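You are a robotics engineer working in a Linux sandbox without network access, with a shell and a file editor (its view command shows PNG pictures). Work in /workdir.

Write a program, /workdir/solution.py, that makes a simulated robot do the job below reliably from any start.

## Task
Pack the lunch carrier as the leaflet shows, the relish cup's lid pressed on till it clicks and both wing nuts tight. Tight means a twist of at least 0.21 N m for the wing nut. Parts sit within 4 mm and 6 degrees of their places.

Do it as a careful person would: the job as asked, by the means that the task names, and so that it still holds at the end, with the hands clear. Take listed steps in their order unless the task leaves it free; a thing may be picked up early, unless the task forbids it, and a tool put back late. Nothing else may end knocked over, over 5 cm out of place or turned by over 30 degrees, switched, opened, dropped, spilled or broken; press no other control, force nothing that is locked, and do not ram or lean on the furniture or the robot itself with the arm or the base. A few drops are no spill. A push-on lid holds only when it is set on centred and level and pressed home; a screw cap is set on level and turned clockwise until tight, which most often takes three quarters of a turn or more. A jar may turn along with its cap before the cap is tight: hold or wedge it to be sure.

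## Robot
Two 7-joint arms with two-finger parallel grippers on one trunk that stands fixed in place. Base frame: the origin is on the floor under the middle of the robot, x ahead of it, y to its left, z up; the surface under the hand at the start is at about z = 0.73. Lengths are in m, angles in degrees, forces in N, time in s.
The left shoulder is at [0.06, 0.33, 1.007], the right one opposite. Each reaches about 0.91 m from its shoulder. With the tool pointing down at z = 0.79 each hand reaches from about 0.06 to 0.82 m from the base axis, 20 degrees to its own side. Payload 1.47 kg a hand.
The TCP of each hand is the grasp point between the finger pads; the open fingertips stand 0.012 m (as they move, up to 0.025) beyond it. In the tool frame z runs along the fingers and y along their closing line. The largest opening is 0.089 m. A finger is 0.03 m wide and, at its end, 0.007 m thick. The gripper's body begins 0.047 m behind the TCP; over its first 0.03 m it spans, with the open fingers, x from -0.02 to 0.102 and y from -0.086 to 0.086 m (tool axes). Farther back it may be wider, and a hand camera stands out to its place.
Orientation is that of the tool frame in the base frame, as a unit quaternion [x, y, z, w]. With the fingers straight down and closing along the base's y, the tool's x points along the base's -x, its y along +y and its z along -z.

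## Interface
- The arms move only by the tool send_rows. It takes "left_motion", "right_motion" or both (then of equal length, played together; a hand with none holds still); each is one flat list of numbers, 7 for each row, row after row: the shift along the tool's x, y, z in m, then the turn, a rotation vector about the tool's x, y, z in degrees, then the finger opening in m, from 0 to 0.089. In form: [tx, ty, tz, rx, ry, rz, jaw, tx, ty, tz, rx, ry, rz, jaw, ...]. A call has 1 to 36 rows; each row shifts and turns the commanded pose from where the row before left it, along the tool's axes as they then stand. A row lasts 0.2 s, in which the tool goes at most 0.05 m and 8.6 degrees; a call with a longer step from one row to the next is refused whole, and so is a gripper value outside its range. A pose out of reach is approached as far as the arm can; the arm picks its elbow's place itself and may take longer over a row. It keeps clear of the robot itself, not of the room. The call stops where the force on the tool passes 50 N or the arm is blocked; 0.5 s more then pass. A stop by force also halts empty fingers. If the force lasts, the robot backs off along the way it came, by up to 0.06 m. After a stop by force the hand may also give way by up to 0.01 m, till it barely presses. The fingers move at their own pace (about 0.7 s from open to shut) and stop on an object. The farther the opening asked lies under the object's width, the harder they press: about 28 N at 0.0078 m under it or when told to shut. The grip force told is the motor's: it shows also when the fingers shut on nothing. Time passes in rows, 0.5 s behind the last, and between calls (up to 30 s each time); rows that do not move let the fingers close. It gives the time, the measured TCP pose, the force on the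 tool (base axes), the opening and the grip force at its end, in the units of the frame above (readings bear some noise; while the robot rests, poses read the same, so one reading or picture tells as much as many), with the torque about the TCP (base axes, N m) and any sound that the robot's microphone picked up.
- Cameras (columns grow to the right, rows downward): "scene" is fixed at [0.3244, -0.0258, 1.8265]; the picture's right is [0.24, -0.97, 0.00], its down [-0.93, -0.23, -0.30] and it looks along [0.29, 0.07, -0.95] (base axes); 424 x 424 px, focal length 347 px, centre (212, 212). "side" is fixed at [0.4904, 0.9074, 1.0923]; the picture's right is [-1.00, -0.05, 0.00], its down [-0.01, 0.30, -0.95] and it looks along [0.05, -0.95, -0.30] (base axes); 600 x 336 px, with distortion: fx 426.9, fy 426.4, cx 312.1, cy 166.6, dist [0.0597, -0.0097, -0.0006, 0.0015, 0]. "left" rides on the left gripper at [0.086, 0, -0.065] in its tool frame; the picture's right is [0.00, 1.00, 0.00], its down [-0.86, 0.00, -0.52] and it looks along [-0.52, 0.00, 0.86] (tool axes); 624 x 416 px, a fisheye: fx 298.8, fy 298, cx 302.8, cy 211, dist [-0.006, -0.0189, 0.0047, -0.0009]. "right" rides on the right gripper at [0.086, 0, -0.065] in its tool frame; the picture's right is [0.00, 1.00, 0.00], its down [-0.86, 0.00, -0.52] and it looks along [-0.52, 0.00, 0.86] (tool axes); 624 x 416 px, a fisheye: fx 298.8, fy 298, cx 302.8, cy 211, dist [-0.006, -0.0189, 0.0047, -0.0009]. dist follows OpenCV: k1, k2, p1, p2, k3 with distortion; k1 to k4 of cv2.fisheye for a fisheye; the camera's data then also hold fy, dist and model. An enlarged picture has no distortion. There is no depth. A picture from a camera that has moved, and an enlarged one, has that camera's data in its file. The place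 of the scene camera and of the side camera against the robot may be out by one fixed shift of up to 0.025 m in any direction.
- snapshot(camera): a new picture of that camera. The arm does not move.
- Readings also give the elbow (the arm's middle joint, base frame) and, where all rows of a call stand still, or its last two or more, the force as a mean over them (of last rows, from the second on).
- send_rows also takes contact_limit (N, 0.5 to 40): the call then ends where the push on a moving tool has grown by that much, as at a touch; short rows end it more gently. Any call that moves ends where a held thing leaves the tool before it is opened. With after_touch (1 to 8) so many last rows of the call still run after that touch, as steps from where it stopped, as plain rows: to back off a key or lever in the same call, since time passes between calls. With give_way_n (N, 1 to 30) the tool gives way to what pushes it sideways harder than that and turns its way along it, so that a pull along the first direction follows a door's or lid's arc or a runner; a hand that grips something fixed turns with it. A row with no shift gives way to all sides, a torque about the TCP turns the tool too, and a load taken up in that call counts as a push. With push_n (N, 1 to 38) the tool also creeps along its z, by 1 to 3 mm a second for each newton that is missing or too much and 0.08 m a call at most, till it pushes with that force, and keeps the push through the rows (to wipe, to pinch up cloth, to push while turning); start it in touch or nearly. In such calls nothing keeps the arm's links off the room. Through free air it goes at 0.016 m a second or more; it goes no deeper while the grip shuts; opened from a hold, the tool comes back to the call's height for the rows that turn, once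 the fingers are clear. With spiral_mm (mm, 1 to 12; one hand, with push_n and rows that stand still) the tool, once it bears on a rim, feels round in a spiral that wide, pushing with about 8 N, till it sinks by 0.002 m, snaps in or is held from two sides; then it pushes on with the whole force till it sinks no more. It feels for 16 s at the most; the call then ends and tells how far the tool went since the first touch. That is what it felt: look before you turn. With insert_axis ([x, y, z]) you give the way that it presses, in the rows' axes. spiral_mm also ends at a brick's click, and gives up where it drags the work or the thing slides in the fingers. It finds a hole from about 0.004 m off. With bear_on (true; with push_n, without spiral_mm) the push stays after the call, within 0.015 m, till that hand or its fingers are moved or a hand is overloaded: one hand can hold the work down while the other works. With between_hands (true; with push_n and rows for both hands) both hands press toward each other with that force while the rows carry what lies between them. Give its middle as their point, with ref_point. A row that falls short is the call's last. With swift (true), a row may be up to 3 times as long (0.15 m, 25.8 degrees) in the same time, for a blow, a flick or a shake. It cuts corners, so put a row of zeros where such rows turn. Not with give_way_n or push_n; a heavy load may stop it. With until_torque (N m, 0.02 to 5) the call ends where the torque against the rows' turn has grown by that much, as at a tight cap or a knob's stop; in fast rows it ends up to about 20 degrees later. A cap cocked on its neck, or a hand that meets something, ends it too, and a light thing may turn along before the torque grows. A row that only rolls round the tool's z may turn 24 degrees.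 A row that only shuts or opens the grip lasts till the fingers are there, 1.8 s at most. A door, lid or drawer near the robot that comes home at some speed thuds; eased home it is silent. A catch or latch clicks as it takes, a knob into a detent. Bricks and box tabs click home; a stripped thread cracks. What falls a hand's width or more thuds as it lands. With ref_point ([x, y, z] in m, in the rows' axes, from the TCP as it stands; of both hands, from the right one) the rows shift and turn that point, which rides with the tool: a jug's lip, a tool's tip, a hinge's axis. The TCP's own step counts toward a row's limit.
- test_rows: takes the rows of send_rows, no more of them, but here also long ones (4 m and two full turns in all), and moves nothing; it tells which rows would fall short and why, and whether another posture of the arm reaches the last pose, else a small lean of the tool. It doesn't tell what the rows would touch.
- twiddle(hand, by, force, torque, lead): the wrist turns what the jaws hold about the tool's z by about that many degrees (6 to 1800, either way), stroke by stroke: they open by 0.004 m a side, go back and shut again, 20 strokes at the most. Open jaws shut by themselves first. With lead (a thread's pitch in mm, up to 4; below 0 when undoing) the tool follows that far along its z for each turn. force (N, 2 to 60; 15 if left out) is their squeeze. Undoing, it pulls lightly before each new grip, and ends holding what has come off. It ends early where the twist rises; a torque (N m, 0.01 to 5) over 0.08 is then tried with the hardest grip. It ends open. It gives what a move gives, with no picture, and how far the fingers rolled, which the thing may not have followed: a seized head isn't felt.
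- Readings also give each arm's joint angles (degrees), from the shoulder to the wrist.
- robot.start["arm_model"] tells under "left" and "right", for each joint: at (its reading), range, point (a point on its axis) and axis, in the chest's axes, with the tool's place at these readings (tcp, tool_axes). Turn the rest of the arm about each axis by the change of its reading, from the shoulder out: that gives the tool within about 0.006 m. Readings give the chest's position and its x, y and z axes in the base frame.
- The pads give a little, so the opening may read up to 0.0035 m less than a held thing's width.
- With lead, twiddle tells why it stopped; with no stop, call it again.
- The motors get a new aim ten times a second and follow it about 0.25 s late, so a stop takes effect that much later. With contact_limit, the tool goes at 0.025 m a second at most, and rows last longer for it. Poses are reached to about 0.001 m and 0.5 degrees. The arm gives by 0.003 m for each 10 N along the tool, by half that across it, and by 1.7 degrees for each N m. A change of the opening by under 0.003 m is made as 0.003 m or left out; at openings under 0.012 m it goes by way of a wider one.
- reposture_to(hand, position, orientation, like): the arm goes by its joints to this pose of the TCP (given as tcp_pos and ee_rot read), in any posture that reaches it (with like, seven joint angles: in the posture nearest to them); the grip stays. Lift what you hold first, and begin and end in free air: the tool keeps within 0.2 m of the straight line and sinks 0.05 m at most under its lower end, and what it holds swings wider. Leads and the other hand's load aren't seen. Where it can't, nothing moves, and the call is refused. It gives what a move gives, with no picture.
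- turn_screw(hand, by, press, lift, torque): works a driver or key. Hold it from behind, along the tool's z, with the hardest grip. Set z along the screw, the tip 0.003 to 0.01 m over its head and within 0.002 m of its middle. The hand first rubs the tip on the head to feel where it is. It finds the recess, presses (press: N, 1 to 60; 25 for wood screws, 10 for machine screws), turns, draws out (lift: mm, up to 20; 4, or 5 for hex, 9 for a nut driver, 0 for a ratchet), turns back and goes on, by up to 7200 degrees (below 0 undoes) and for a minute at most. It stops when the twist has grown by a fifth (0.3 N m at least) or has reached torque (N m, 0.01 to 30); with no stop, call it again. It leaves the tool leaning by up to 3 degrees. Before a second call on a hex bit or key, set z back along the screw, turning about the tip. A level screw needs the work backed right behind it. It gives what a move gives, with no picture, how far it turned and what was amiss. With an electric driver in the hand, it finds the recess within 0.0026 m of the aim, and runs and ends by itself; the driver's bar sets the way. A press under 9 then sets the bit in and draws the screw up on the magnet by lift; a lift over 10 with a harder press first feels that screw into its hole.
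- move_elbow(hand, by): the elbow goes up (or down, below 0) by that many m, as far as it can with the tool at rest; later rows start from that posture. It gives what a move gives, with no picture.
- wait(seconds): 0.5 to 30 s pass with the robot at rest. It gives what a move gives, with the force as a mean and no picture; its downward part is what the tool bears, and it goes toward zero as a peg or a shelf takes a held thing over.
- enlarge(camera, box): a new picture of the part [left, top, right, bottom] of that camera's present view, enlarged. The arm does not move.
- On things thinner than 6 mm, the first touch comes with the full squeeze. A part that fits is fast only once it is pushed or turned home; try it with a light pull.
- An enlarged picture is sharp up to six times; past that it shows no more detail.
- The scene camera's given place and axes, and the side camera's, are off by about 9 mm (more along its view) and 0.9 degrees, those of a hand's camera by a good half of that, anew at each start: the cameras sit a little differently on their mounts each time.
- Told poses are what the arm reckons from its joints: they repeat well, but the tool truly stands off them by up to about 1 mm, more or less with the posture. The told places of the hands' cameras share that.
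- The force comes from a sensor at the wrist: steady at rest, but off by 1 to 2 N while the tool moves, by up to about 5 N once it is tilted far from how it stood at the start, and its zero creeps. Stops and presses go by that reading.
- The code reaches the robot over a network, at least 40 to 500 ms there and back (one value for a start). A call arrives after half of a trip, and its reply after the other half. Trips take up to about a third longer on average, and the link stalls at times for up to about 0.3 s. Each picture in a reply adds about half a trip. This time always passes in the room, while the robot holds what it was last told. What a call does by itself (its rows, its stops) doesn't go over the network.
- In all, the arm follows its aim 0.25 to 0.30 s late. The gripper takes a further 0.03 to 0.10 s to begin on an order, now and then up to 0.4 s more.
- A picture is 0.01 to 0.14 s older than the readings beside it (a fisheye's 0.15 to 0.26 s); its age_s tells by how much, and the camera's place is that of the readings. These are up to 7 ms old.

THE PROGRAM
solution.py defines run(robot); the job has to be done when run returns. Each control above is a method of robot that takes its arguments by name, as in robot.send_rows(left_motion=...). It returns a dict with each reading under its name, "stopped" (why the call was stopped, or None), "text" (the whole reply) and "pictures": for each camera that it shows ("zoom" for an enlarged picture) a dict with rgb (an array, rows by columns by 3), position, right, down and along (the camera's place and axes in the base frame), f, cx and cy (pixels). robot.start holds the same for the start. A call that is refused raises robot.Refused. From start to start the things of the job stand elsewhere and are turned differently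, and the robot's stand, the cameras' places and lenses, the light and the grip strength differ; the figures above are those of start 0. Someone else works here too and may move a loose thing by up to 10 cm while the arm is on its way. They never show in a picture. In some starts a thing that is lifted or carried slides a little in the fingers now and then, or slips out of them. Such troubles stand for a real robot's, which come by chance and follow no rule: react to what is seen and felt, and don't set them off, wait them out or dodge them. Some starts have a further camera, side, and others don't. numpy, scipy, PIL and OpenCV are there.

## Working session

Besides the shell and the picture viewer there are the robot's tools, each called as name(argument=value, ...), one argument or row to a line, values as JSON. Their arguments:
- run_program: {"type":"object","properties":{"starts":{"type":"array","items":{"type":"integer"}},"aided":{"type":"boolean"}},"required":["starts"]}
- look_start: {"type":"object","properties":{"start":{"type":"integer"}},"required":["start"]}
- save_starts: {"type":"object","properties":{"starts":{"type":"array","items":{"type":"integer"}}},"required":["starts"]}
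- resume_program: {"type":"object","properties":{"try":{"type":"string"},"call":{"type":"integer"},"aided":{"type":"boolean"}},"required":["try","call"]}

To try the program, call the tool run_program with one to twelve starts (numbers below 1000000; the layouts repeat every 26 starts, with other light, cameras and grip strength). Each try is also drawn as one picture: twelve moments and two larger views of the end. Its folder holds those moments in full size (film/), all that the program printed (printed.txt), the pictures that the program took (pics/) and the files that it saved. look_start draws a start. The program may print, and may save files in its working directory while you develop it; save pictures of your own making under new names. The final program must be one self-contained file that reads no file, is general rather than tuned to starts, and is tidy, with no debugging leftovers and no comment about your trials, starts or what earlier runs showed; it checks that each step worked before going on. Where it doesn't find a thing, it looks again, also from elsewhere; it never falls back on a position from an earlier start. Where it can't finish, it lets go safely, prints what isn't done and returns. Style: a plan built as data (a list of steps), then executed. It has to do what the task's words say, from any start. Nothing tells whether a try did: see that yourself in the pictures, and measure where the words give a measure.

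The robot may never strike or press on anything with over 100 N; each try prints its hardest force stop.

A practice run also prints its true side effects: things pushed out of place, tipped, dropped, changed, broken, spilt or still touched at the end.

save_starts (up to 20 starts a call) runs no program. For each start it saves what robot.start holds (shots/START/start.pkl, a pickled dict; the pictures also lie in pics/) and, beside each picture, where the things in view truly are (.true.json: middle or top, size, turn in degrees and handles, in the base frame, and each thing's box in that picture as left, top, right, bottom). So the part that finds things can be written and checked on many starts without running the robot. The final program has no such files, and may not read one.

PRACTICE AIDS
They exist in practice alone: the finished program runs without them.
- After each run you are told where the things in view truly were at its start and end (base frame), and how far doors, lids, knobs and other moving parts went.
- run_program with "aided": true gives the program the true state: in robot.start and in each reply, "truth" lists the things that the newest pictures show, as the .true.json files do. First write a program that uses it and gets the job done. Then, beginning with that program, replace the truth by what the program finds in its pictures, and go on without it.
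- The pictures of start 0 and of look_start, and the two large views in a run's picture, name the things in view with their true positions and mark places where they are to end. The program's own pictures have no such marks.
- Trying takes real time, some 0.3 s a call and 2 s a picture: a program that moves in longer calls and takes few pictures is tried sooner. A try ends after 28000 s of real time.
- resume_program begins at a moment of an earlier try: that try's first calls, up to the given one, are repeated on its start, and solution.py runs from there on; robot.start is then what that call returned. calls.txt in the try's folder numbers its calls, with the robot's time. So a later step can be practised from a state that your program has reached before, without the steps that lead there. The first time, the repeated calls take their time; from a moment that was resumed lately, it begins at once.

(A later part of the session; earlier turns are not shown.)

```bash
cd /workdir; cat src/25_parts.py src/35_finding.py; cat dev/t.sh; cat build.sh
```

```text
# ---------------------------------------------------------------- the parts (own axes: z up from the foot, in mm)

SIDES = (-1, 1)
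ROD_X, ROD_TOP = 74, 200


def toppled(height, radius):
    """How a round part rests upside down, and how on its side."""
    return [[pose(height * MM * Z, rot(X, 180))], [pose(np.array([0, height / 2, radius]) * MM, rot(X, 90))]]


class Shape:
    """What a part looks like. plan is a flat outline by which it is searched for, period its symmetry in degrees
    (0 if it is round), patch some points of its own colour and grain (mm) the size of its details. fallen holds
    groups of like poses in which it can rest on a level top other than upright."""

    period, colour, solids, grain, fallen = 180, None, [], 2.0, []
    marks = patch = np.zeros((1, 3))

    @property
    def leeway(self):
        return leeway(4, 4, 3, 4 if self.period else 0)

    def paint(self, eye):
        """Some points on the side that faces the eye, and their colour."""
        return self.patch, self.colour

    def outline(self, eye):
        edges = self.edges(eye)
        return edges[~hidden(self.solids, eye, edges[:, :3])]

    def skin(self):
        return np.vstack([solid.skin() for solid in self.solids])


class Rod(Shape):
    """The threaded end of a rod, with its axes at the tip."""

    name, period, grain, leeway = "rod", 0, 0.3, leeway(1, 1, 0, 0)
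    profile = [(2, 0), (2.45, -1)] + [ring for k in range(1, 7) for ring in ((3.02, -k - 0.5), (2.55, -k - 1))]

    def edges(self, eye):
        front = np.degrees(np.arctan2(eye[1], eye[0]))
        if angle_between(eye, Z) < 65:
            grazed = np.degrees(np.arccos(max(-1, -0.57 * eye[2] / (np.hypot(*eye[:2]) + 1e-9))))
            rims = [arc((0, 0, -1.8), 3.03, 1 + int(grazed / 15 - 6.5), front + s * 95, front + s * grazed)
                    for s in SIDES]
            bevels = [placed(turn(Z, front + s * grazed), line((3.03, 0, -1.8), (2, 0, 0), 4))
                      for s in SIDES if grazed < 170]
            return np.vstack([arc((0, 0, 0), 2, 20), *rims, *bevels, flanks(eye, 0, 3.03, (-13, -3), 7),
                              flanks(eye, 0, 3, (-40, -17), 4), near_arc(eye, 3, -13.8, 6)])
        across = rot(Z, front) @ Y
        teeth = [line(s * r * across + z * Z, s * r2 * across + z2 * Z, 5 if z == 0 else 1)
                 for s in SIDES for (r, z), (r2, z2) in zip(self.profile, self.profile[1:])]
        top = front if eye[2] < 0 else front + 180
        return np.vstack(teeth + [arc((0, 0, 0), 2, 14, top - 70, top + 70)]
                         + [arc((0, 0, z), r, 3, front - 60, front + 60) for r, z in self.profile[2::2]])


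class Frame(Shape):
    name, leeway = "frame", leeway(4, 1, 0, 4)
    plan = np.vstack([arc((0, 0, 3), 60, 20, a, a + 140) for a in (20, 200)]
                     + [line((s * 62, t * 13, 3), (s * 85, t * 13, 3), 6) for s in SIDES for t in SIDES]
                     + [line((s * 86, -11, 3), (s * 86, 11, 3), 6) for s in SIDES])
    solids = ([Drum(59.5, (0, 2.5)), Box((-85.5, 85.5), (-12.5, 12.5), (0, 2.5))]
              + [Drum(2.7, (0, ROD_TOP), s * ROD_X) for s in SIDES])

    def edges(self, eye):
        return np.vstack([self.plan] + [flanks(eye, s * ROD_X, 3, (15, ROD_TOP - 2), 10) for s in SIDES])


class Pan(Shape):
    marks = grid([-ROD_X, ROD_X], [0], [28]) * MM
    plan = np.vstack([arc((0, 0, 41), 56.1, 44), arc((0, 0, 41), 52.1, 44)]
                     + [arc((s * ROD_X, 0, 34), 4.12, 12) for s in SIDES]
                     + [arc((s * ROD_X, 0, 34), 10.97, 16, 90 * (1 - s) - 115, 90 * (1 - s) + 115) for s in SIDES]
                     + [line((s * 58, t * 8.9, 34), (s * 66, t * 8.9, 34), 3) for s in SIDES for t in SIDES])
    patch = np.vstack([arc((s * ROD_X, 0, 34), 7.5, 12) for s in SIDES])[:, :3]
    solids = ([Bowl(55.6, (4, 40.7), 52, 6), Drum(51, (0, 4))] + [Drum(10.7, (28, 33.8), s * ROD_X) for s in SIDES]
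              + [Box((s * 55, s * 70), (-8.7, 8.7), (28, 33.8)) for s in SIDES])

    def __init__(self, name, colour):
        self.name, self.colour = name, colour

    def edges(self, eye):
        return np.vstack([self.plan, flanks(eye, 0, 55.7, (8, 26), 4), near_arc(eye, 55.7, 4.4, 12)])


class Cup(Shape):
    name, period, colour, fallen = "relish cup", 0, (150, 50, 80), toppled(24, 23)
    plan = np.vstack([arc((0, 0, 24), 22.95, 32), arc((0, 0, 24), 20.4, 32)])
    patch = arc((0, 0, 20), 9, 16)[:, :3]
    solids = [Drum(22.8, (2.2, 23.8)), Drum(20.8, (0.2, 2.2))]

    def paint(self, eye):
        return (self.patch, self.colour) if angle_between(eye, Z) < 70 else (self.patch - 16 * MM * Z, (200, 185, 165))

    def edges(self, eye):
        return np.vstack([self.plan, flanks(eye, 0, 23, (4, 22), 6), arc((0, 0, 2), 23, 34), arc((0, 0, 0), 21, 30)])


class CupLid(Shape):
    name, period, colour, fallen = "relish cup lid", 0, (210, 95, 30), toppled(12, 26.5)
    plan = arc((0, 0, 11.1), 26.45, 48)
    patch = arc((0, 0, 8), 12, 16)[:, :3]
    solids = [Drum(26.2, (0.2, 10.9))]

    def paint(self, eye):
        return self.patch, self.colour if eye[2] > 0 else (165, 85, 45)

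    def edges(self, eye):
        return np.vstack([self.plan, flanks(eye, 0, 26.5, (1, 10), 4)] + [arc((0, 0, 0), r, 44) for r in (26.5, 23.2)])


class PanLid(Shape):
    name, period, colour = "pan lid", 0, (200, 190, 170)
    plan = arc((0, 0, 7.9), 55.9, 64)
    patch = arc((0, 0, 8), 38, 24)[:, :3]
    solids = [Drum(55.5, (4, 7.7)), Drum(51, (0, 4)), Drum(10.5, (8, 24)), Drum(12.2, (24, 26.8))]

    def edges(self, eye):
        return np.vstack([self.plan, arc((0, 0, 27), 12.4, 24), flanks(eye, 0, 10.7, (10, 22), 4),
                          near_arc(eye, 10.7, 8.7, 12)])


class Handle(Shape):
    name, colour = "handle", (140, 75, 55)
    fallen = [[turn(X, droop) @ pose((0, 33 * MM, 12 * MM), rot(X, 90)) for droop in (0, 9, 18, -12)]]
    marks = grid([-ROD_X, ROD_X], [0], [31]) * MM
    plan = np.vstack([line((-84, s * 12, 35), (84, s * 12, 35), 28) for s in SIDES]
                     + [line((s * 85.9, -11, 35), (s * 85.9, 11, 35), 8) for s in SIDES]
                     + [arc((s * ROD_X, 0, 35), 4, 16) for s in SIDES])
    patch = line((-16, 0, 73), (16, 0, 73), 12)[:, :3]
    solids = ([Box((-85.7, 85.7), (-11.8, 11.8), (31, 34.8)), Box((-20.5, 20.5), (-5.5, 5.5), (66.5, 77.5)),
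               Box((-32, 32), (-2.5, 2.5), (69, 75))]
              + [Box((s * 81, s * 85.7), (-11.8, 11.8), (0, 31)) for s in SIDES]
              + [Drum(2.6, (35, 70), s * 30) for s in SIDES])

    def edges(self, eye):
        to = eye / MM - (0, 0, 72)
        angles = np.arctan2(to[2], to[1]) + np.array(SIDES) * np.arccos(min(1, 7.4 / np.hypot(*to[1:])))
        wood = [line((-12, y, 72 + z), (12, y, 72 + z), 8) for y, z in 7.4 * np.c_[np.cos(angles), np.sin(angles)]]
        for s in SIDES:
            middle = np.degrees(np.arctan2(to[1], -to[2])) + 180 * (s * to[0] > 21)
            end = pose((s * 21.4 * MM, 0, 72 * MM), rot(Y, 90))
            wood.append(placed(end, arc(0, 6.3, 14, middle - 65, middle + 65)))
        face = np.sign(to[1]) * 11.9
        side = [line((-79, face, 31), (79, face, 31), 20)] + [line((s * x, face, 2), (s * x, face, 29), 6)
                                                              for s in SIDES for x in (81.9, 85.9)]
        posts = [flanks(eye, s * 30, 2.9, (42, 62), 4) for s in SIDES]
        return np.vstack([self.plan] + wood + posts + (side if abs(unit(to)[1]) > 0.6 else []))


class Nut(Shape):
    colour, grain, leeway = (145, 105, 35), 0.9, leeway(4, 4, 5, 10)
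    fallen = [[pose((0, 9.5 * MM, 7 * MM), rot(X, 90) @ rot(Z, roll)) for roll in (-17, 0, 17)]]
    wing = [(4.6, 0.3), (11, 0.3), (16, 7.1), (16, 16.3), (14.3, 18.7), (10.8, 18.7), (8.3, 17.1), (4.6, 7.6)]
    patch = grid([-13, -11, -9, 9, 11, 13], [0], [7, 10, 13]) * MM

    def __init__(self, name):
        self.name = name
        self.solids = [Drum(6.85, (0.1, 8.9))] + [Plate([(s * x * 0.99, z) for x, z in self.wing], 1.75) for s in SIDES]
        self.fixed = np.vstack(
            [arc((0, 0, z), 7, 8, a, a + 130) for z in (0, 9) for a in (25, 205)]
            + [line((s * a[0], y, a[1]), (s * b[0], y, b[1]), n) for s in SIDES for y in (-1.88, 1.88)
               for a, b, n in zip(self.wing, self.wing[1:], (2, 5, 6, 1, 2, 1, 6))]
            + [line((s * 6.75, y, 1), (s * 6.75, y, 8), 3) for s in SIDES for y in (-1.95, 1.95)])

    def edges(self, eye):
        return np.vstack([self.fixed, flanks(eye, 0, 7, (0.5, 8.5), 4)] + [arc((0, 0, z), 3.27, 12) for z in (0, 9)])


ROD, FRAME, CUP, CUP_LID, PAN_LID, HANDLE = Rod(), Frame(), Cup(), CupLid(), PanLid(), Handle()
NUTS = [Nut("first wing nut"), Nut("second wing nut")]
BLUE, YELLOW = Pan("blue pan", (40, 60, 140)), Pan("yellow pan", (215, 165, 35))
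GREEN, RED = Pan("green pan", (60, 120, 70)), Pan("red pan", (160, 40, 35))
PANS = [BLUE, YELLOW, GREEN, RED]


# ---------------------------------------------------------------- finding parts

TABLE_Z, BOARD_Z = 0.730, 0.738
CELL = 1.5 * MM
UPRIGHT = np.eye(4)
NO_FIT = 0, None


def overhead(view, z):
    """The table's width round the camera as a map on the plane at height z: its points and their pixels."""
    xs, ys = np.arange(0.36, 0.96, CELL), view.eye[1] + span(0.45, CELL)
    points = np.dstack([*np.meshgrid(xs, ys), np.full((len(ys), len(xs)), z)])
    return points, view.project(points)


def tint(rgb):
    logs = np.log(np.asarray(rgb, float) + 12)
    return logs - logs.mean(-1, keepdims=True)


def hue(rgb):
    """A colour without its share of white, which glare adds to."""
    return np.subtract(rgb, min(rgb)) / max(np.ptp(rgb), 0.15 * max(rgb), 1)


def right_colour(shape, T, view):
    patch, colour = shape.paint(carry(inv(T), view.eye))
    seen = None if colour is None else view.colour(carry(T, patch))
    if seen is None:
        return colour is None
    if shape in PANS:
        return np.linalg.norm(hue(colour) - hue(seen)) < 0.42
    return np.linalg.norm(tint(colour) - tint(seen)) < 0.6


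def turned(shape, rest, step):
    """A way to rest, in each of the directions that look different."""
    period = (shape.period or step) if abs(rest[2, 2]) > 0.9 else 360
    return [turn(Z, yaw) @ rest for yaw in np.arange(0, period, step)]


def best_fit(shape, guesses, view, reaches):
    """The best of the guesses once each is drawn onto the picture, the earlier one if in doubt: (match, pose)."""
    best = NO_FIT
    while guesses:
        before = best
        for T in guesses:
            T = refine(shape, T, [view], shape.leeway, reaches)
            if (score := match(shape, T, [view])) > best[0] + 0.015:
                best = score, T
        guesses = [] if best is before else [best[1]]
    return best


def spot(shape, view, z, rests=(UPRIGHT,)):
    """Searches a whole picture for a part at about the height z, in one of some like ways to rest: (match, pose)."""
    rest = rests[0]
    plan = shape.plan if rest is UPRIGHT else shape.outline(carry(inv(rest), Z))
    heights = carry(rest, plan[:, :3])[:, 2]
    layers, maps = np.round(heights / 0.012), {}
    for layer in np.unique(layers):
        points, pixels = overhead(view, z + heights[layers == layer].mean())
        maps[layer] = edge_field(sample(view.image, pixels), 1.5) * view.inside(pixels)[..., None]
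    half, scores = int(0.1 / CELL), -1
    for T in turned(shape, rest, 5):
        total = 0
        for layer, edges in maps.items():
            outline = placed(T, plan[layers == layer])
            column, row = np.round(outline[:, :2] / CELL).astype(int).T + half
            stencil = np.zeros((2 * half + 1, 2 * half + 1, 2), np.float32)
            np.add.at(stencil, (row, column), -doubled(outline[:, 3:5]) / len(plan))
            for k in (0, 1):
                total += cv2.filter2D(edges[..., k], -1, stencil[..., k], borderType=cv2.BORDER_CONSTANT)
        scores = np.maximum(scores, total)
    shifts = grid(span(3 * MM, 1.5 * MM), span(3 * MM, 1.5 * MM), [0])
    feet = [(*points[at][:2], z) for at in peaks(scores, 6, 16)]
    guesses = [T for foot in feet for rest in rests for T in
               search(shape, [shifted(T, foot) for T in turned(shape, rest, 4)], shifts, view, 1.5, keep=1)]
    return best_fit(shape, [T for T in guesses if right_colour(shape, T, view)], view, (4, 3, 2, 1.5, 1))


def brass_blobs(view, z):
    """Places at the height z where something small is yellower than its surroundings, the likeliest first."""
    points, pixels = overhead(view, z + 7 * MM)
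    yellow = tint(sample(cv2.GaussianBlur(view.rgb, (0, 0), 0.8), pixels)) @ (0.3, 0.7, -1.0)
    levels = np.clip(80 * yellow + 80, 0, 255).astype(np.uint8)
    ground = cv2.morphologyEx(cv2.medianBlur(levels, 5), cv2.MORPH_OPEN,
                              cv2.getStructuringElement(cv2.MORPH_ELLIPSE, (21, 21)))
    scores = cv2.GaussianBlur((levels.astype(np.float32) - ground) * view.inside(pixels, 8), (0, 0), 4)
    blobs = [points[at] for at in peaks(scores, 30, 16) if scores[at] > 5]
    around = 4 * MM * grid(span(1, 1), span(1, 1), [0])
    return [p - 7 * MM * Z for p in blobs if 0.41 < p[0] < 0.87 and view.clear(p + around).all()]


def nut_near(nut, foot, view):
    """Fits a nut, upright or on its side, that lies close to a point: (match, pose)."""
    shifts = grid(span(8, 1), span(8, 1), [0]) * MM
    guesses = [T for rest in [UPRIGHT] + nut.fallen[0] for T in
               search(nut, [shifted(T, foot) for T in turned(nut, rest, 10)], shifts, view, 1.0, keep=2, points=60)]
    return best_fit(nut, guesses, view, (2, 1.5, 1, 0.7, 0.4))


def rest_near(shape, guess, view, z, rests):
    """Fits a part that lies about as guessed at the height z, in one of some like ways to rest: (match, pose)."""
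    middle = carry(guess, shape.skin.mean(0))
    shifts = grid(span(9, 1.5), span(9, 1.5), (-8, -4, 0)) * MM
    poses = [level((*middle[:2], z), yaw_of(guess) + off) @ rest for off in span(6, 3) for rest in rests]
    return best_fit(shape, [guess] + search(shape, poses, shifts, view, 1.0, keep=6), view, (4, 3, 2, 1.2, 0.7, 0.4))


def near_fit(shape, guess, view, reach, swing=0):
    """Fits a part that is within reach (mm) of a guess, and turned by as many degrees or by swing: (match, pose)."""
    step = min(reach / 4, shape.grain)
    angles = span(max(reach, swing), reach / 3) if shape.period else [0]
    turns = [pose(guess[:3, 3], rot(Z, a) @ guess[:3, :3]) for a in angles]
    shifts = grid(span(reach, step), span(reach, step), [0]) * MM
    guesses = search(shape, turns, shifts, view, step / 2)
    return best_fit(shape, [guess] + guesses, view, shape.grain * np.array([1.5, 1, 0.6, 0.35, 0.2]))


def hold_fit(shape, guess, view):
    """Fits a part in the fingers, where it may have slid or swung between the pads: (match, pose)."""
    pinch = view.tool @ pose((fingertip(view.opening) - 5 * MM) * Z)
    swung = [pinch @ turn(Y, a) @ turn(X, b) @ inv(pinch) @ guess for a, b in grid(span(18, 3), span(4, 4))]
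    slides = grid(span(8, 1), [0], span(8, 1)) * shape.grain * MM @ view.tool[:3, :3].T
    guesses = search(shape, swung, slides, view, shape.grain / 2, points=60)
    return best_fit(shape, [guess] + guesses, view, shape.grain * np.array([2, 1.5, 1, 0.6, 0.35, 0.2]))


def rod_near(tip, view, reach):
    """Fits a rod's tip that is seen within reach (mm) of a guess, without trying to tell its distance."""
    across = unit(np.cross(Z, view.eye - tip[:3, 3]))
    plane = np.array([across, np.cross(across, unit(view.eye - tip[:3, 3]))])
    guesses = search(ROD, [tip], grid(span(reach, 0.15), span(reach, 0.15)) @ plane * MM, view, 0.15, points=90)
    return best_fit(ROD, guesses, view, (0.3, 0.18, 0.1, 0.06))


def frame_from(guess, sightings):
    """The frame's pose that fits lines of sight (side, eye, a point on it) to its rod tips; and the worst miss."""
    def at(x):
        return level(guess[:3, 3] + x[:3], yaw_of(guess) + np.degrees(x[3]))

    def misses(x):
        return np.concatenate([np.cross(rod_tip(at(x), side)[:3, 3] - eye, unit(point - eye))
                               for side, eye, point in sightings]) / (0.2 * MM)

    x = solve(misses, np.zeros(4), np.array([0.02, 0.02, 0.7 * MM, 0.2]), soft=10)
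    return at(x), np.abs(misses(x)).max() * 0.2 * MM


def rod_tip(frame, side):
    return frame @ pose((side * ROD_X * MM, 0, ROD_TOP * MM))
#!/bin/bash
# t.sh RUN lo hi [width]
awk -F'[[ ]' -v a=$2 -v b=$3 '$2>=a && $2<=b' /workdir/runs/$1/trace.txt | grep -v checkpoint | cut -c1-${4:-170}
#!/bin/bash
# usage: build.sh [dev files...]  -> solution.py
cd /workdir; cat src/*.py "$@" > solution.py; python -m py_compile solution.py && wc -l solution.py
```

```bash
cd /workdir; sed -n 298,462p src/50_job.py
```

```text
        return sides[0]

    # Handling.

    def holder(self, part):
        """The hand that carries a part on its way to the carrier, if any."""
        carrying = [hand for hand in self.hands if hand.load is part and hand.grips_something]
        return carrying[0] if carrying and self.aimed and self.aimed[0] is part else None

    def grasp(self, part, grips, goals, rise):
        """Closes a hand on a part so that it can go to one of the goals; gives the hand."""
        for height, reach in ((0.09, 12), (0.03, 4)):
            hand, g, _ = self.choose(part, grips, goals, rise)
            hand.jaw, over = g.opening, hand.drawn_in(shifted(self.places[part] @ g.at, height * Z))
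            if np.less(gap(hand.pose, over), (0.1, 35)).all() and over[2, 3] < hand.pose[2, 3] < self.ceiling:
                hand.go(over)
            else:
                self.travel(hand, over)
            tool = self.sight(hand, part, reach) @ g.at
        self.tried.append((part, tool))
        hand.go(shifted(tool, 0.03 * Z))
        touched = not hand.feel(shifted(tool, 2 * MM * bool(g.sink) * Z), 5, stride=4 * MM)
        if touched and gap(hand.pose, tool)[0] > 3.5 * MM:
            raise Trouble(f"the fingers met something on their way round the {part.name}")
        if g.sink:
            hand.feel(shifted(tool, -g.sink * Z), 3, stride=0.7 * MM)
        elif touched:
            hand.go(shifted(hand.pose, 1.5 * MM * Z))
        hand.close(g)
        return hand

    def pick(self, part, grips, goals, rise):
        hand = self.grasp(part, grips, goals, rise)
        at = self.places.pop(part)
        if part not in self.homes or foot_of(part, at)[2] < BOARD_Z + 0.004:
            self.homes[part] = foot_of(part, at)
        hand.load, hand.hold, hand.attitude = part, inv(hand.pose) @ at, at
        for each in self.hands:
            each.heard.clear()
        start = hand.pose
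        if not hand.feel(shifted(start, 0.025 * Z), 8, stride=5 * MM) and hand.grips_something:
            hand.go(start, stride=2 * MM)
            self.let_go(hand)
            raise Trouble(f"the {part.name} does not come free")
        if not hand.grips_something:
            raise Trouble(f"the {hand.side} hand gets no hold of the {part.name}")
        return hand

    def meeting(self, giver, taker, grips, goals, rise):
        """The pose in which a hand should hold its load out, and the other's grip that takes it on to a goal."""
        place, toward = np.array([0.55, 0.1 * giver.outward, 1.08]), -giver.outward * Y
        poses = [giver.posed(place, rot(Z, yaw) @ unit(toward - dip * Z), roll)
                 for yaw, dip, roll in grid(span(30, 30), (0, 0.4, 1), span(135, 22.5))]
        poses = [(strain, P) for P in poses if np.isfinite(strain := giver.strain(P))]
        fingers = [solid.skin() for gape in (giver.jaw, giver.grip.opening) for solid in finger_solids(gape)]
        skin, least, choice = np.vstack([HAND_SKIN] + fingers) + place, np.inf, None
        for g in sorted(grips(UPRIGHT), key=lambda g: g.cost):
            cost, T = g.cost, shifted(giver.hold @ g.at, place)
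            if cost < least:
                cost += self.cramp(T, g.opening, skin, -T[:3, 2], 3 * MM)
            if cost < least:
                cost += self.easiest(taker, [goal @ g.at for goal in goals], g.opening, self.obstacles(), rise)[0]
            for strain, P in poses if cost < least else []:
                T = P @ giver.hold @ g.at
                effort = cost + strain + max(taker.strain(T), taker.strain(backed_off(T)))
                if effort < least and (effort := effort + crowding(giver, P, taker, T)) < least:
                    least, choice = effort, (P, g)
        if choice is None:
            raise Trouble(f"the hands find no way to turn the {giver.load.name} upright")
        return choice

    def hand_over(self, part, grips, goals, rise):
        """Takes up a fallen part with one hand and passes it to the other, which it gives, the right way up."""
        self.aimed = None
        giver = self.pick(part, FALLEN_GRIPS[part], [self.places[part]], 0.04)
        taker = next(hand for hand in self.hands if hand is not giver)
        self.check_hold(giver)
        held_out, g = self.meeting(giver, taker, grips, goals, rise)
        self.travel(giver, held_out)
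        self.check_hold(giver)
        at, taker.jaw = giver.pose @ giver.hold, g.opening
        self.move(taker, backed_off(at @ g.at))
        taker.go(at @ g.at @ pose(-0.04 * Z))
        score, at = best_fit(part, [at], taker.look(carry(at, part.skin), 0.01), (4, 3, 2, 1.2, 0.7, 0.4))
        if score < 0.55:
            raise Trouble(f"the {taker.side} hand does not see the {part.name} in the other")
        if not taker.feel(at @ g.at, 5):
            raise Trouble(f"the fingers met something on their way round the {part.name}")
        taker.close(g)
        if not taker.grips_something:
            raise Trouble(f"the {taker.side} hand gets no hold of the {part.name}")
        taker.load, taker.hold, taker.attitude, giver.load = part, inv(taker.pose) @ at, UPRIGHT, None
        giver.set_jaw(giver.grip.opening)
        giver.go(giver.pose @ pose(-0.08 * Z), stride=0.012)
        self.park(giver)
        return taker

    def lift_clear(self, hand):
        hand.rest()
        hand.aim = hand.told
        hand.feel(hand.raised(hand.pose, self.ceiling), 12, stride=5 * MM)

    def has_fallen(self, part):
        return part in FALLEN_GRIPS and tilt_of(self.locate(part)) > 50

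    def fetch(self, part, grips, goals, rise):
        """Has a part in a hand, ready for one of the goals on the carrier; gives the hand and that goal's index."""
        if hand := self.holder(part):
            self.lift_clear(hand)
        else:
            hand = (self.hand_over if self.has_fallen(part) else self.pick)(part, grips, goals, rise)
        self.check_hold(hand)
        k = self.easiest(hand, [goal @ inv(hand.hold) for goal in goals], hand.grip.opening, self.obstacles(), rise)[1]
        if k is None:
            raise Trouble(f"the {part.name} lies awkwardly in the fingers")
        self.aimed = part, inv(self.places[FRAME]) @ goals[k]
        return hand, k

    def lower(self, hand, tool, asked, asides, limit, stride, beyond=7 * MM):
        """Lowers a load to its seat; tool(rise) is the hand's pose that far over it, and asked what the arm needs for
        tool(0). Where the load catches, it is set down again at each of the asides. Gives how high it stays."""
        rise = None
        for aside in [None] + asides:
            if rise is not None:
                asked = shifted(hand.line_up(shifted(tool(rise + 3 * MM), aside), 0.6 * MM), -(rise + 3 * MM) * Z)
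            hand.feel(shifted(asked, -beyond * Z), limit, stride)
            if (hand.pose - tool(0))[2, 3] > SEATED:
                with contextlib.suppress(Trouble):
                    self.check_hold(hand)
            if (rise := (hand.pose - tool(0))[2, 3]) < SEATED:
                break
        return rise

    def let_go(self, hand):
        """Opens the fingers and draws them off the part."""
        if hand.load:
            self.places[hand.load], hand.load = hand.pose @ hand.hold, None
        hand.set_jaw(hand.grip.opening)
        hand.go(hand.drawn_in(shifted(hand.pose, 0.04 * Z)), stride=0.012)

    def put_down(self, hand, place):
        """Sets what a hand holds down on the table or a board, at about that pose."""
        self.travel(hand, hand.drawn_in(shifted(place @ inv(hand.hold), 0.06 * Z)))
        with contextlib.suppress(Trouble):
            self.check_hold(hand)
        hand.go(hand.drawn_in(shifted(place @ inv(hand.hold), 0.04 * Z)))
        hand.feel(shifted(place @ inv(hand.hold), -0.015 * Z), 3, stride=3 * MM)
        self.let_go(hand)

    def put_back(self, hand):
        """Sets a load down where it came from. If that is not free, or the load is a nut, which is safer and easier
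        to take from the middle of a board, it goes to the nearest place where a pan stood."""
        part, obstacles = hand.load, self.obstacles()
        homes = sorted((self.homes[pan] for pan in PANS if pan in self.homes),
                       key=lambda home: np.linalg.norm(home - hand.shoulder))
        free = [home for home in [self.homes[part]] * (part not in NUTS) + homes
                if np.hypot(*(obstacles - home)[:, :2].T).min() > 0.04]

        def standing(home, yaw):
            T = turn(Z, yaw) @ hand.attitude
            return shifted(T, home - foot_of(part, T))

        goals = (goal for home in free for yaw in (0, 45, -45, 90, -90, 135, -135, 180)
                 if self.easiest(hand, [(goal := standing(home, yaw)) @ inv(hand.hold)], hand.grip.opening,
                                 obstacles, 0.03)[0] < np.inf)
```

```bash
cd /workdir; cat runs/038_start137/printed.txt | cut -c1-200 | tail -60; dev/t.sh 038_start137 490 800 190
```

```text
[47 81s] Could not thread the blue pan on the rods: the right arm was stopped: stopped in row 4 (right hand): the held thing left the tool; the commanded pose is now the measured one.
[500 728s] Could not set the first wing nut on a rod: the right arm was stopped: stopped in row 14 (right hand): the held thing left the tool; the commanded pose is now the measured one.
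[749 1123s] Could not set the second wing nut on the other rod: the second wing nut is no longer where it was.
[777 1164s] Could not set the second wing nut on the other rod: the second wing nut is no longer where it was.
[807 1212s] Could not set the second wing nut on the other rod: the second wing nut is no longer where it was.
[870 1305s] Could not set the second wing nut on the other rod: the second wing nut is no longer where it was.
[900 1352s] Could not set the second wing nut on the other rod: the second wing nut is no longer where it was.
[956 1434s] Could not set the second wing nut on the other rod: there is no free way to take the second wing nut.
[996 1488s] Could not set the second wing nut on the other rod: there is no free way to take the second wing nut.
[1023 1527s] Could not set the second wing nut on the other rod: the second wing nut is no longer where it was.
[1043 1564s] Not done: set the second wing nut on the other rod; spin the second wing nut down; tighten the first wing nut; tighten the second wing nut.
[494 717s] sight first wing nut [ 782.2 -393.9  745.8] y75.9 t89.8 q0.74
[496 720s] feel True tool [ 782.5 -403.7  774. ] y-103.9 t157.2 F [ 0.3 -0.2  0.4]
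[497 722s] feel False tool [ 782.5 -403.6  770.5] y-103.9 t157.2 F [0.3 0.1 0.9]
[498 723s] closed r [ 782.4 -403.6  770.4] y-103.9 t157.2 lag [0.1 0.1 0.1] F [ 0.5 -0.1  0. ] M [ 0.03  0.08 -0.02] jaw 19.4 21.3
[499 725s] feel True load [ 781.8 -393.7  770.9] y75.9 t89.8 F [ 0.2 -0.2  0.3]
[500 728s] SOUND ['heard: thud'] []
[500 728s] stop: stopped in row 14 (right hand): the held thing left the tool; the commanded pose is now the measured one
[500 728s] >>> Could not set the first wing nut on a rod: the right arm was stopped: stopped in row 14 (right hand): the held thing left the tool; the commanded pose is now the measured one.
[500 728s] #### look over the table and find the frame
[508 740s] survey l (0.62, 0.29)  known 9
[514 748s] survey r (0.62, 0.29)  known 9
[518 752s] follow pan lid [559.3 -83.  887.9] y100.1 t0.8 q0.61 frame [556.6 -83.9 730.1] y28.7 t0.0
[519 752s] follow handle [558.  -83.9 885.1] y28.9 t0.3 q0.71 frame [556.5 -84.3 730.1] y28.8 t0.0
[519 752s] #### set the first wing nut on a rod
[526 759s] seek first wing nut z738 q0.79 [ 701.4 -388.4  747. ] y-126.9 t90.7
[528 759s] survey r (0.62, 0.29) second wing nut:0.56 known 11
[528 759s] == first wing nut right grip [-5.8 17.7 20. ] y90.0 t90.0 at [ 701.4 -388.4  747. ] y-126.9 t90.7
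[533 774s] sight first wing nut [ 700.2 -389.8  744.8] y-127.2 t90.1 q0.84
[533 774s] == first wing nut right grip [-5.7 17.5 20. ] y90.0 t90.0 at [ 700.2 -389.8  744.8] y-127.2 t90.1
[537 781s] sight first wing nut [ 700.  -389.8  745.5] y-127.5 t89.8 q0.79
[539 784s] feel True tool [ 684.1 -377.7  764.6] y-37.6 t179.5 F [-0.1  0.5  0.1]
[540 786s] feel False tool [ 685.  -377.3  762.9] y-37.6 t179.5 F [-0.7  0.7  1.7]
[541 788s] closed r [ 684.7 -377.4  763.9] y-37.7 t179.8 lag [-0.2  0.3 -1. ] F [ 0.2 -1.   2.2] M [-0.09  0.03 -0.03] jaw 31.5 19.3
[542 789s] feel True load [ 698.9 -389.9  770.5] y-127.6 t89.7 F [-0.2  0.3 -0.1]
[545 792s] hold vs plan [-0.3  0.2  1.2  0.1  1.2  0.8] q0.82 jaw 31.5 19.8
[549 812s] feel True load [ 475.5 -149.9  988.6] y13.9 t0.2 F [ 1.5 -2.5  1.4]
[550 812s] feel True load [ 475.5 -150.1  978.4] y13.9 t0.2 F [ 1.4 -2.4  1.4]
[553 815s] rod [ 490.6 -119.4  930.1] was [ 491.7 -120.   930.1] elev -16 q0.66
[554 819s] feel True load [519.8 -90.5 989.2] y13.8 t0.1 F [ 1.4 -2.7  1.1]
[555 820s] feel True load [520.2 -90.6 978.3] y13.9 t0.1 F [ 1.5 -2.3  1.2]
[558 822s] rod [ 490.4 -118.7  929.7] was [ 491.7 -120.   930.1] elev -11 q0.72
[558 822s] frame [555.5 -84.  729.9] y28.5 t0.0 miss 0.12
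[561 826s] hold vs plan [-0.3  0.1  1.2  0.2  1.1 -0.1] q0.80 jaw 31.5 19.6
[577 846s] lined [-0.3 -0.   0.5] asked [1.2 0.4 1.7]
[578 848s] feel False load [ 490.2 -119.6  925.4] y13.8 t0.3 F [ 1.4 -2.3  1.7]
[583 853s] sight first wing nut [ 490.2 -118.8  925.2] y12.8 t0.6 q0.71
[583 853s] #### spin the first wing nut down
[591 874s] sight first wing nut [ 491.5 -119.4  924.7] y13.7 t0.5 q0.84
[594 878s] lined [-0.1 -0.5 -0.4] asked [0. 0. 0.]
[595 879s] feel True tool [ 491.4 -119.9  958.4] y13.6 t180.0 F [-0.3  1.1  0.2]
[597 884s] rolled 180 True l [ 490.7 -120.2  958.1] y-166.6 t179.9 lag [ 1.  -0.6  1.1] F [-0.9  1.7  0.4] M [-0.17 -0.03  0.04] jaw 4.2 25.9
[603 891s] sight first wing nut [ 491.6 -120.1  924.1] y-166.5 t0.6 q0.84
[606 895s] lined [ 0.1 -0.3 -0.3] asked [0. 0. 0.]
[607 897s] feel True tool [ 491.8 -120.3  957.9] y13.3 t179.9 F [-0.1  1.1  0. ]
[609 902s] rolled 180 True l [ 490.7 -120.7  958.2] y-167.0 t179.9 lag [ 1.1 -0.4  0.5] F [-3.   0.1  0.6] M [-0.2   0.05  0.03] jaw 4.2 26.5
[615 910s] sight first wing nut [ 491.9 -120.4  923.6] y13.3 t0.4 q0.82
[617 912s] lined [-0.4 -0.8 -0.8] asked [0. 0. 0.]
[618 914s] feel True tool [ 491.3 -121.3  957.8] y13.0 t179.7 F [-0.2  1.   0. ]
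[620 921s] rolled 180 True l [ 491.6 -121.   957.1] y-166.7 t179.8 lag [ 0.4 -0.5  1.1] F [-0.2  0.6 -0.3] M [-0.15 -0.07 -0.02] jaw 4.2 25.7
[626 928s] sight first wing nut [ 492.2 -121.6  923.3] y-166.5 t0.5 q0.79
[629 932s] lined [-0.7 -0.4 -0.6] asked [0. 0. 0.]
[630 934s] feel True tool [ 491.8 -122.2  957.8] y13.6 t179.7 F [-0.3  1.1  0. ]
[632 940s] rolled 180 True l [ 491.3 -122.6  956.6] y-166.6 t180.0 lag [ 1.1 -0.8  1.3] F [-0.8 -0.2 -0.1] M [-0.19 -0.05  0.  ] jaw 4.2 26.2
[638 947s] sight first wing nut [ 492.1 -122.4  922.5] y13.5 t0.4 q0.84
[641 950s] lined [-0.2 -0.6 -0.5] asked [0. 0. 0.]
[642 952s] feel True tool [ 491.9 -123.   956.9] y13.5 t179.8 F [-0.3  1.   0. ]
[644 958s] rolled 180 True l [ 491.2 -123.1  956. ] y-166.6 t179.8 lag [ 1.1 -0.5  1.1] F [-0.3  0.5 -1.9] M [-0.15 -0.03 -0.02] jaw 4.2 25.8
[650 966s] sight first wing nut [ 492.8 -123.2  922.8] y-166.7 t0.9 q0.83
[652 969s] lined [-0.5  0.1 -0.3] asked [0. 0. 0.]
[653 970s] feel True tool [ 492.7 -123.3  956.2] y13.4 t179.7 F [-0.2  1.  -0.2]
[655 976s] rolled 180 True l [ 492.5 -124.   956. ] y-167.2 t179.8 lag [ 0.5 -0.7  1.3] F [-2.3 -0.5  0.1] M [-0.18 -0.01  0.03] jaw 4.2 26.1
[662 984s] sight first wing nut [ 493.1 -124.2  922.1] y12.9 t0.5 q0.83
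[664 986s] lined [-0.3 -0.4 -0.6] asked [0. 0. 0.]
[665 988s] feel True tool [ 493.  -124.6  956. ] y12.7 t179.8 F [-0.2  1.2  0. ]
[667 993s] rolled 180 True l [ 492.4 -124.9  955.5] y-167.5 t179.7 lag [ 0.8 -0.6  1.1] F [-3.   0.1 -0.3] M [-0.17 -0.02  0.03] jaw 4.2 26.0
[672 999s] sight first wing nut [ 493.4 -125.1  921.2] y-167.4 t0.6 q0.84
[677 1006s] lined [ 0.1  0.3 -0.2] asked [0.2 0.6 0.2]
[678 1007s] feel True tool [ 493.5 -124.9  955.3] y12.5 t179.9 F [-0.2  1.  -0.2]
[680 1013s] rolled 180 True l [ 492.6 -124.6  954.9] y-168.0 t179.7 lag [0.9 0.1 1.1] F [-2.1 -0.4 -0.2] M [-0.18 -0.05  0.  ] jaw 4.2 26.2
[686 1019s] sight first wing nut [ 493.5 -125.   920.8] y12.2 t0.5 q0.81
[688 1022s] lined [-0.1 -0.2 -0.2] asked [0. 0. 0.]
[689 1024s] feel True tool [ 493.2 -125.4  954.9] y12.0 t180.0 F [-0.3  1.1 -0.2]
[691 1029s] rolled 180 True l [ 492.6 -125.8  954.4] y-168.0 t179.8 lag [ 1.1 -0.5  1. ] F [-2.8  0.5 -0.3] M [-0.14  0.05  0.03] jaw 4.2 26.2
[697 1036s] sight first wing nut [ 494.  -125.7  920.7] y-167.6 t0.6 q0.81
[699 1039s] lined [-0.3 -0.2 -0.4] asked [0. 0. 0.]
[700 1040s] feel True tool [ 493.8 -126.1  954.5] y12.2 t179.9 F [-0.2  0.9  0. ]
[702 1046s] rolled 180 True l [ 493.8 -125.9  954.4] y-168.0 t179.7 lag [ 0.3 -0.1  0.9] F [-2.5  0.   0. ] M [-0.13  0.1   0.04] jaw 4.2 26.0
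[708 1053s] sight first wing nut [ 494.1 -126.7  919.7] y12.3 t0.3 q0.82
[711 1056s] lined [-0.2 -0.1 -0.4] asked [0. 0. 0.]
[712 1058s] feel True tool [ 493.7 -126.6  953.5] y12.1 t179.9 F [0.  0.8 0. ]
[714 1064s] rolled 180 True l [ 493.3 -127.2  953.1] y-167.9 t179.9 lag [ 0.9 -0.4  1.1] F [-2.   0.2 -0.3] M [-0.03 -0.02  0.03] jaw 4.2 25.9
[720 1071s] sight first wing nut [ 494.7 -127.8  919. ] y-167.6 t0.4 q0.82
[722 1074s] lined [-0.5 -0.3 -0.1] asked [0. 0. 0.]
[723 1076s] feel True tool [ 494.3 -128.3  952.8] y12.4 t179.8 F [-0.1  0.9  0.1]
[725 1084s] rolled 180 True l [ 494.2 -128.7  952.4] y-167.4 t179.9 lag [ 0.7 -0.8  1.2] F [-1.7  1.3 -1.5] M [-0.12 -0.02  0.07] jaw 4.2 26.0
[731 1092s] sight first wing nut [ 494.8 -128.7  918.8] y12.5 t0.4 q0.87
[734 1095s] lined [-0.4 -0.6 -0.8] asked [0. 0. 0.]
[735 1097s] feel True tool [ 493.9 -128.8  953. ] y12.1 t179.9 F [0.  1.1 0.2]
[737 1102s] stop: stopped in row 11 (left hand): the torque grew by the amount asked; the commanded pose is now the measured one
[737 1102s] rolled 180 False l [ 494.  -128.6  952.9] y-88.2 t180.0 lag [0. 0. 0.] F [0.2 0.9 0.1] M [-0.15 -0.02 -0.05] jaw 4.2 26.0
[743 1112s] follow pan lid [558.7 -88.6 887.9] y100.0 t0.3 q0.59 frame [556.  -89.5 729.9] y28.5 t0.0
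[744 1112s] follow handle [557.1 -89.3 884.3] y33.7 t1.2 q0.69 frame [555.6 -89.9 729.9] y33.6 t0.0
[744 1112s] #### set the second wing nut on the other rod
[744 1112s] == second wing nut left grip [-3.9 18.2 20. ] y90.0 t90.0 at [587.3  62.2 746.3] y-73.6 t90.5
[749 1123s] >>> Could not set the second wing nut on the other rod: the second wing nut is no longer where it was.
[749 1123s] #### look over the table and find the frame
[754 1132s] survey l (0.62, 0.29)  known 10
[761 1142s] survey r (0.62, 0.29)  known 10
[765 1146s] follow pan lid [558.4 -88.7 889.1] y105.1 t2.7 q0.62 frame [555.8 -89.9 729.9] y33.6 t0.0
[766 1146s] follow handle [557.  -89.3 885.4] y33.6 t1.3 q0.67 frame [555.6 -89.8 729.9] y33.5 t0.0
[766 1146s] #### set the second wing nut on the other rod
[772 1152s] survey r (0.62, 0.29) second wing nut:0.74 known 11
[772 1152s] == second wing nut right grip [-10.1  24.4   9.3] y-157.5 t90.0 at [590.7  66.6 741.3] y-72.1 t90.8
[777 1164s] >>> Could not set the second wing nut on the other rod: the second wing nut is no longer where it was.
[777 1164s] #### look over the table and find the frame
[784 1180s] survey l (0.62, 0.29)  known 10
[791 1190s] survey r (0.62, 0.29)  known 10
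[795 1194s] follow pan lid [558.4 -88.8 889.4] y104.9 t2.7 q0.61 frame [555.7 -89.9 729.9] y33.5 t0.0
[796 1194s] follow handle [557.  -89.4 885.8] y33.6 t1.3 q0.70 frame [555.6 -89.9 729.9] y33.5 t0.0
[796 1194s] #### set the second wing nut on the other rod
```

```bash
cd /workdir; dev/t.sh 038_start137 796 1050 190; dev/t.sh 038_start137 460 500 190; ls runs/038_start137 | head -30; ls runs/038_start137/ | grep -c jpg
```

```text
[796 1194s] follow handle [557.  -89.4 885.8] y33.6 t1.3 q0.70 frame [555.6 -89.9 729.9] y33.5 t0.0
[796 1194s] #### set the second wing nut on the other rod
[802 1200s] survey r (0.62, 0.29) second wing nut:0.76 known 11
[802 1200s] == second wing nut right grip [-10.   24.    9.3] y-157.5 t90.0 at [591.1  64.9 740.8] y-72.0 t90.9
[807 1212s] >>> Could not set the second wing nut on the other rod: the second wing nut is no longer where it was.
[807 1212s] #### look over the table and find the frame
[815 1230s] survey l (0.62, 0.29)  known 10
[822 1239s] survey r (0.62, 0.29)  known 10
[826 1244s] follow pan lid [558.5 -88.6 889.3] y105.0 t1.8 q0.62 frame [555.9 -89.8 729.9] y33.5 t0.0
[827 1244s] follow handle [557.  -89.3 885.7] y33.6 t1.4 q0.69 frame [555.5 -89.8 729.9] y33.5 t0.0
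[827 1244s] #### set the second wing nut on the other rod
[837 1251s] survey r (0.62, 0.29) second wing nut:0.19 known 10
[849 1266s] survey l (0.62, 0.29) second wing nut:0.17 known 10
[858 1278s] survey l (0.62, 0.08) second wing nut:0.16 known 10
[865 1296s] survey r (0.62, 0.08) second wing nut:0.58 known 11
[865 1296s] == second wing nut right grip [ 8.9 33.2  5.7] y165.0 t84.0 at [ 851.4 -147.   726.9] y-149.0 t95.5
[870 1305s] >>> Could not set the second wing nut on the other rod: the second wing nut is no longer where it was.
[870 1305s] #### look over the table and find the frame
[877 1320s] survey l (0.62, 0.29)  known 10
[884 1330s] survey r (0.62, 0.29)  known 10
[888 1334s] follow pan lid [558.4 -88.3 889.3] y105.0 t2.2 q0.62 frame [555.7 -89.5 729.9] y33.5 t0.0
[889 1334s] follow handle [557.  -89.  885.6] y33.6 t1.3 q0.69 frame [555.6 -89.5 729.9] y33.5 t0.0
[889 1334s] #### set the second wing nut on the other rod
[895 1340s] survey r (0.62, 0.29) second wing nut:0.81 known 11
[895 1340s] == second wing nut right grip [-12.1  20.9   9.4] y-150.0 t90.0 at [589.6  69.5 737.9] y-72.9 t90.4
[900 1352s] >>> Could not set the second wing nut on the other rod: the second wing nut is no longer where it was.
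[900 1352s] #### look over the table and find the frame
[908 1369s] survey l (0.62, 0.29)  known 10
[914 1378s] survey r (0.62, 0.29)  known 10
[918 1382s] follow pan lid [558.5 -88.6 889.2] y105.0 t2.0 q0.61 frame [555.9 -89.8 729.9] y33.5 t0.0
[919 1382s] follow handle [557.  -89.4 885.6] y33.6 t1.3 q0.68 frame [555.6 -89.9 729.9] y33.5 t0.0
[919 1382s] #### set the second wing nut on the other rod
[928 1388s] survey r (0.62, 0.29) second wing nut:0.09 known 10
[939 1403s] survey l (0.62, 0.29) second wing nut:0.25 known 10
[949 1416s] survey l (0.62, 0.08) second wing nut:0.28 known 10
[956 1434s] survey r (0.62, 0.08) second wing nut:0.83 known 11
[956 1434s] >>> Could not set the second wing nut on the other rod: there is no free way to take the second wing nut.
[956 1434s] #### look over the table and find the frame
[963 1446s] survey l (0.62, 0.29)  known 10
[969 1455s] survey r (0.62, 0.29)  known 10
[973 1460s] follow pan lid [558.2 -88.9 889.5] y105.0 t3.5 q0.62 frame [555.6 -90.  729.9] y33.5 t0.0
[974 1460s] follow handle [556.8 -89.4 885.7] y33.6 t1.3 q0.68 frame [555.4 -89.9 729.9] y33.5 t0.0
[974 1460s] #### set the second wing nut on the other rod
[983 1465s] survey r (0.62, 0.29) second wing nut:0.13 known 10
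[990 1482s] survey l (0.62, 0.29) second wing nut:0.59 known 10
[996 1488s] survey l (0.62, 0.08) second wing nut:0.84 known 11
[996 1488s] >>> Could not set the second wing nut on the other rod: there is no free way to take the second wing nut.
[996 1488s] #### look over the table and find the frame
[1000 1495s] survey l (0.62, 0.29)  known 10
[1006 1503s] survey r (0.62, 0.29)  known 10
[1010 1508s] follow pan lid [558.4 -88.7 889.3] y105.0 t2.3 q0.63 frame [555.7 -89.8 729.9] y33.5 t0.0
[1011 1508s] follow handle [556.9 -89.2 885.6] y33.6 t1.3 q0.67 frame [555.4 -89.7 729.9] y33.5 t0.0
[1011 1508s] #### set the second wing nut on the other rod
[1018 1515s] survey r (0.62, 0.29) second wing nut:0.75 known 11
[1018 1515s] == second wing nut right grip [-13.   22.6   9.4] y-150.0 t90.0 at [590.3  67.9 740.2] y-72.8 t90.6
[1023 1527s] >>> Could not set the second wing nut on the other rod: the second wing nut is no longer where it was.
[1023 1527s] #### look over the table and find the frame
[1030 1544s] survey l (0.62, 0.29)  known 10
[1036 1553s] survey r (0.62, 0.29)  known 10
[1040 1558s] follow pan lid [558.4 -89.  889.1] y105.0 t2.4 q0.62 frame [555.8 -90.2 729.9] y33.5 t0.0
[1041 1558s] follow handle [556.9 -89.5 885.4] y33.6 t0.0 q0.71 frame [555.4 -90.  729.9] y33.5 t0.0
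[1043 1564s] >>> Not done: set the second wing nut on the other rod; spin the second wing nut down; tighten the first wing nut; tighten the second wing nut.
[1043 1564s]  real time 2716 cpu 180
[461 671s] lined [0.4 0.1 0.2] asked [ 1.8 -0.5  0.2]
[462 675s] feel True load [556.2 -84.1 887.3] y29.0 t0.4 F [-0.4  0.5 -0.6]
[464 676s] rod [621.1 -48.6 931.3] was [621.2 -48.5 930.1] elev 82 q0.80
[465 677s] feel False load [557.2 -84.3 885.1] y28.8 t0.2 F [-0.2  0.2  0.2]
[469 681s] sight handle [557.7 -83.7 885.2] y28.8 t0.6 q0.75
[469 681s] #### set the first wing nut on a rod
[476 686s] survey r (0.62, 0.29) second wing nut:0.78 known 11
[476 686s] == first wing nut right grip [-4.4 21.5 17.2] y90.0 t82.7 at [ 784.  -391.8  747.1] y76.1 t89.2
[480 696s] sight first wing nut [ 783.9 -392.9  745.9] y76.6 t90.1 q0.81
[480 696s] == first wing nut right grip [-12.5  21.6   4. ] y-150.0 t78.0 at [ 783.9 -392.9  745.9] y76.6 t90.1
[485 707s] sight first wing nut [ 781.9 -394.5  746.5] y76.0 t90.0 q0.68
[485 707s] == first wing nut right grip [-16.3  21.2   3.7] y-142.5 t78.0 at [ 781.9 -394.5  746.5] y76.0 t90.0
[494 717s] sight first wing nut [ 782.2 -393.9  745.8] y75.9 t89.8 q0.74
[496 720s] feel True tool [ 782.5 -403.7  774. ] y-103.9 t157.2 F [ 0.3 -0.2  0.4]
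[497 722s] feel False tool [ 782.5 -403.6  770.5] y-103.9 t157.2 F [0.3 0.1 0.9]
[498 723s] closed r [ 782.4 -403.6  770.4] y-103.9 t157.2 lag [0.1 0.1 0.1] F [ 0.5 -0.1  0. ] M [ 0.03  0.08 -0.02] jaw 19.4 21.3
[499 725s] feel True load [ 781.8 -393.7  770.9] y75.9 t89.8 F [ 0.2 -0.2  0.3]
[500 728s] SOUND ['heard: thud'] []
[500 728s] stop: stopped in row 14 (right hand): the held thing left the tool; the commanded pose is now the measured one
[500 728s] >>> Could not set the first wing nut on a rod: the right arm was stopped: stopped in row 14 (right hand): the held thing left the tool; the commanded pose is now the measured one.
[500 728s] #### look over the table and find the frame
calls.txt
ck_1011.txt
ck_1023.txt
ck_1041.txt
ck_117.txt
ck_165.txt
ck_221.txt
ck_23.txt
ck_265.txt
ck_303.txt
ck_339.txt
ck_357.txt
ck_382.txt
ck_419.txt
ck_469.txt
ck_47.txt
ck_500.txt
ck_519.txt
ck_583.txt
ck_67.txt
ck_744.txt
ck_749.txt
ck_766.txt
ck_777.txt
ck_796.txt
ck_807.txt
ck_827.txt
ck_870.txt
ck_889.txt
ck_900.txt
226
```

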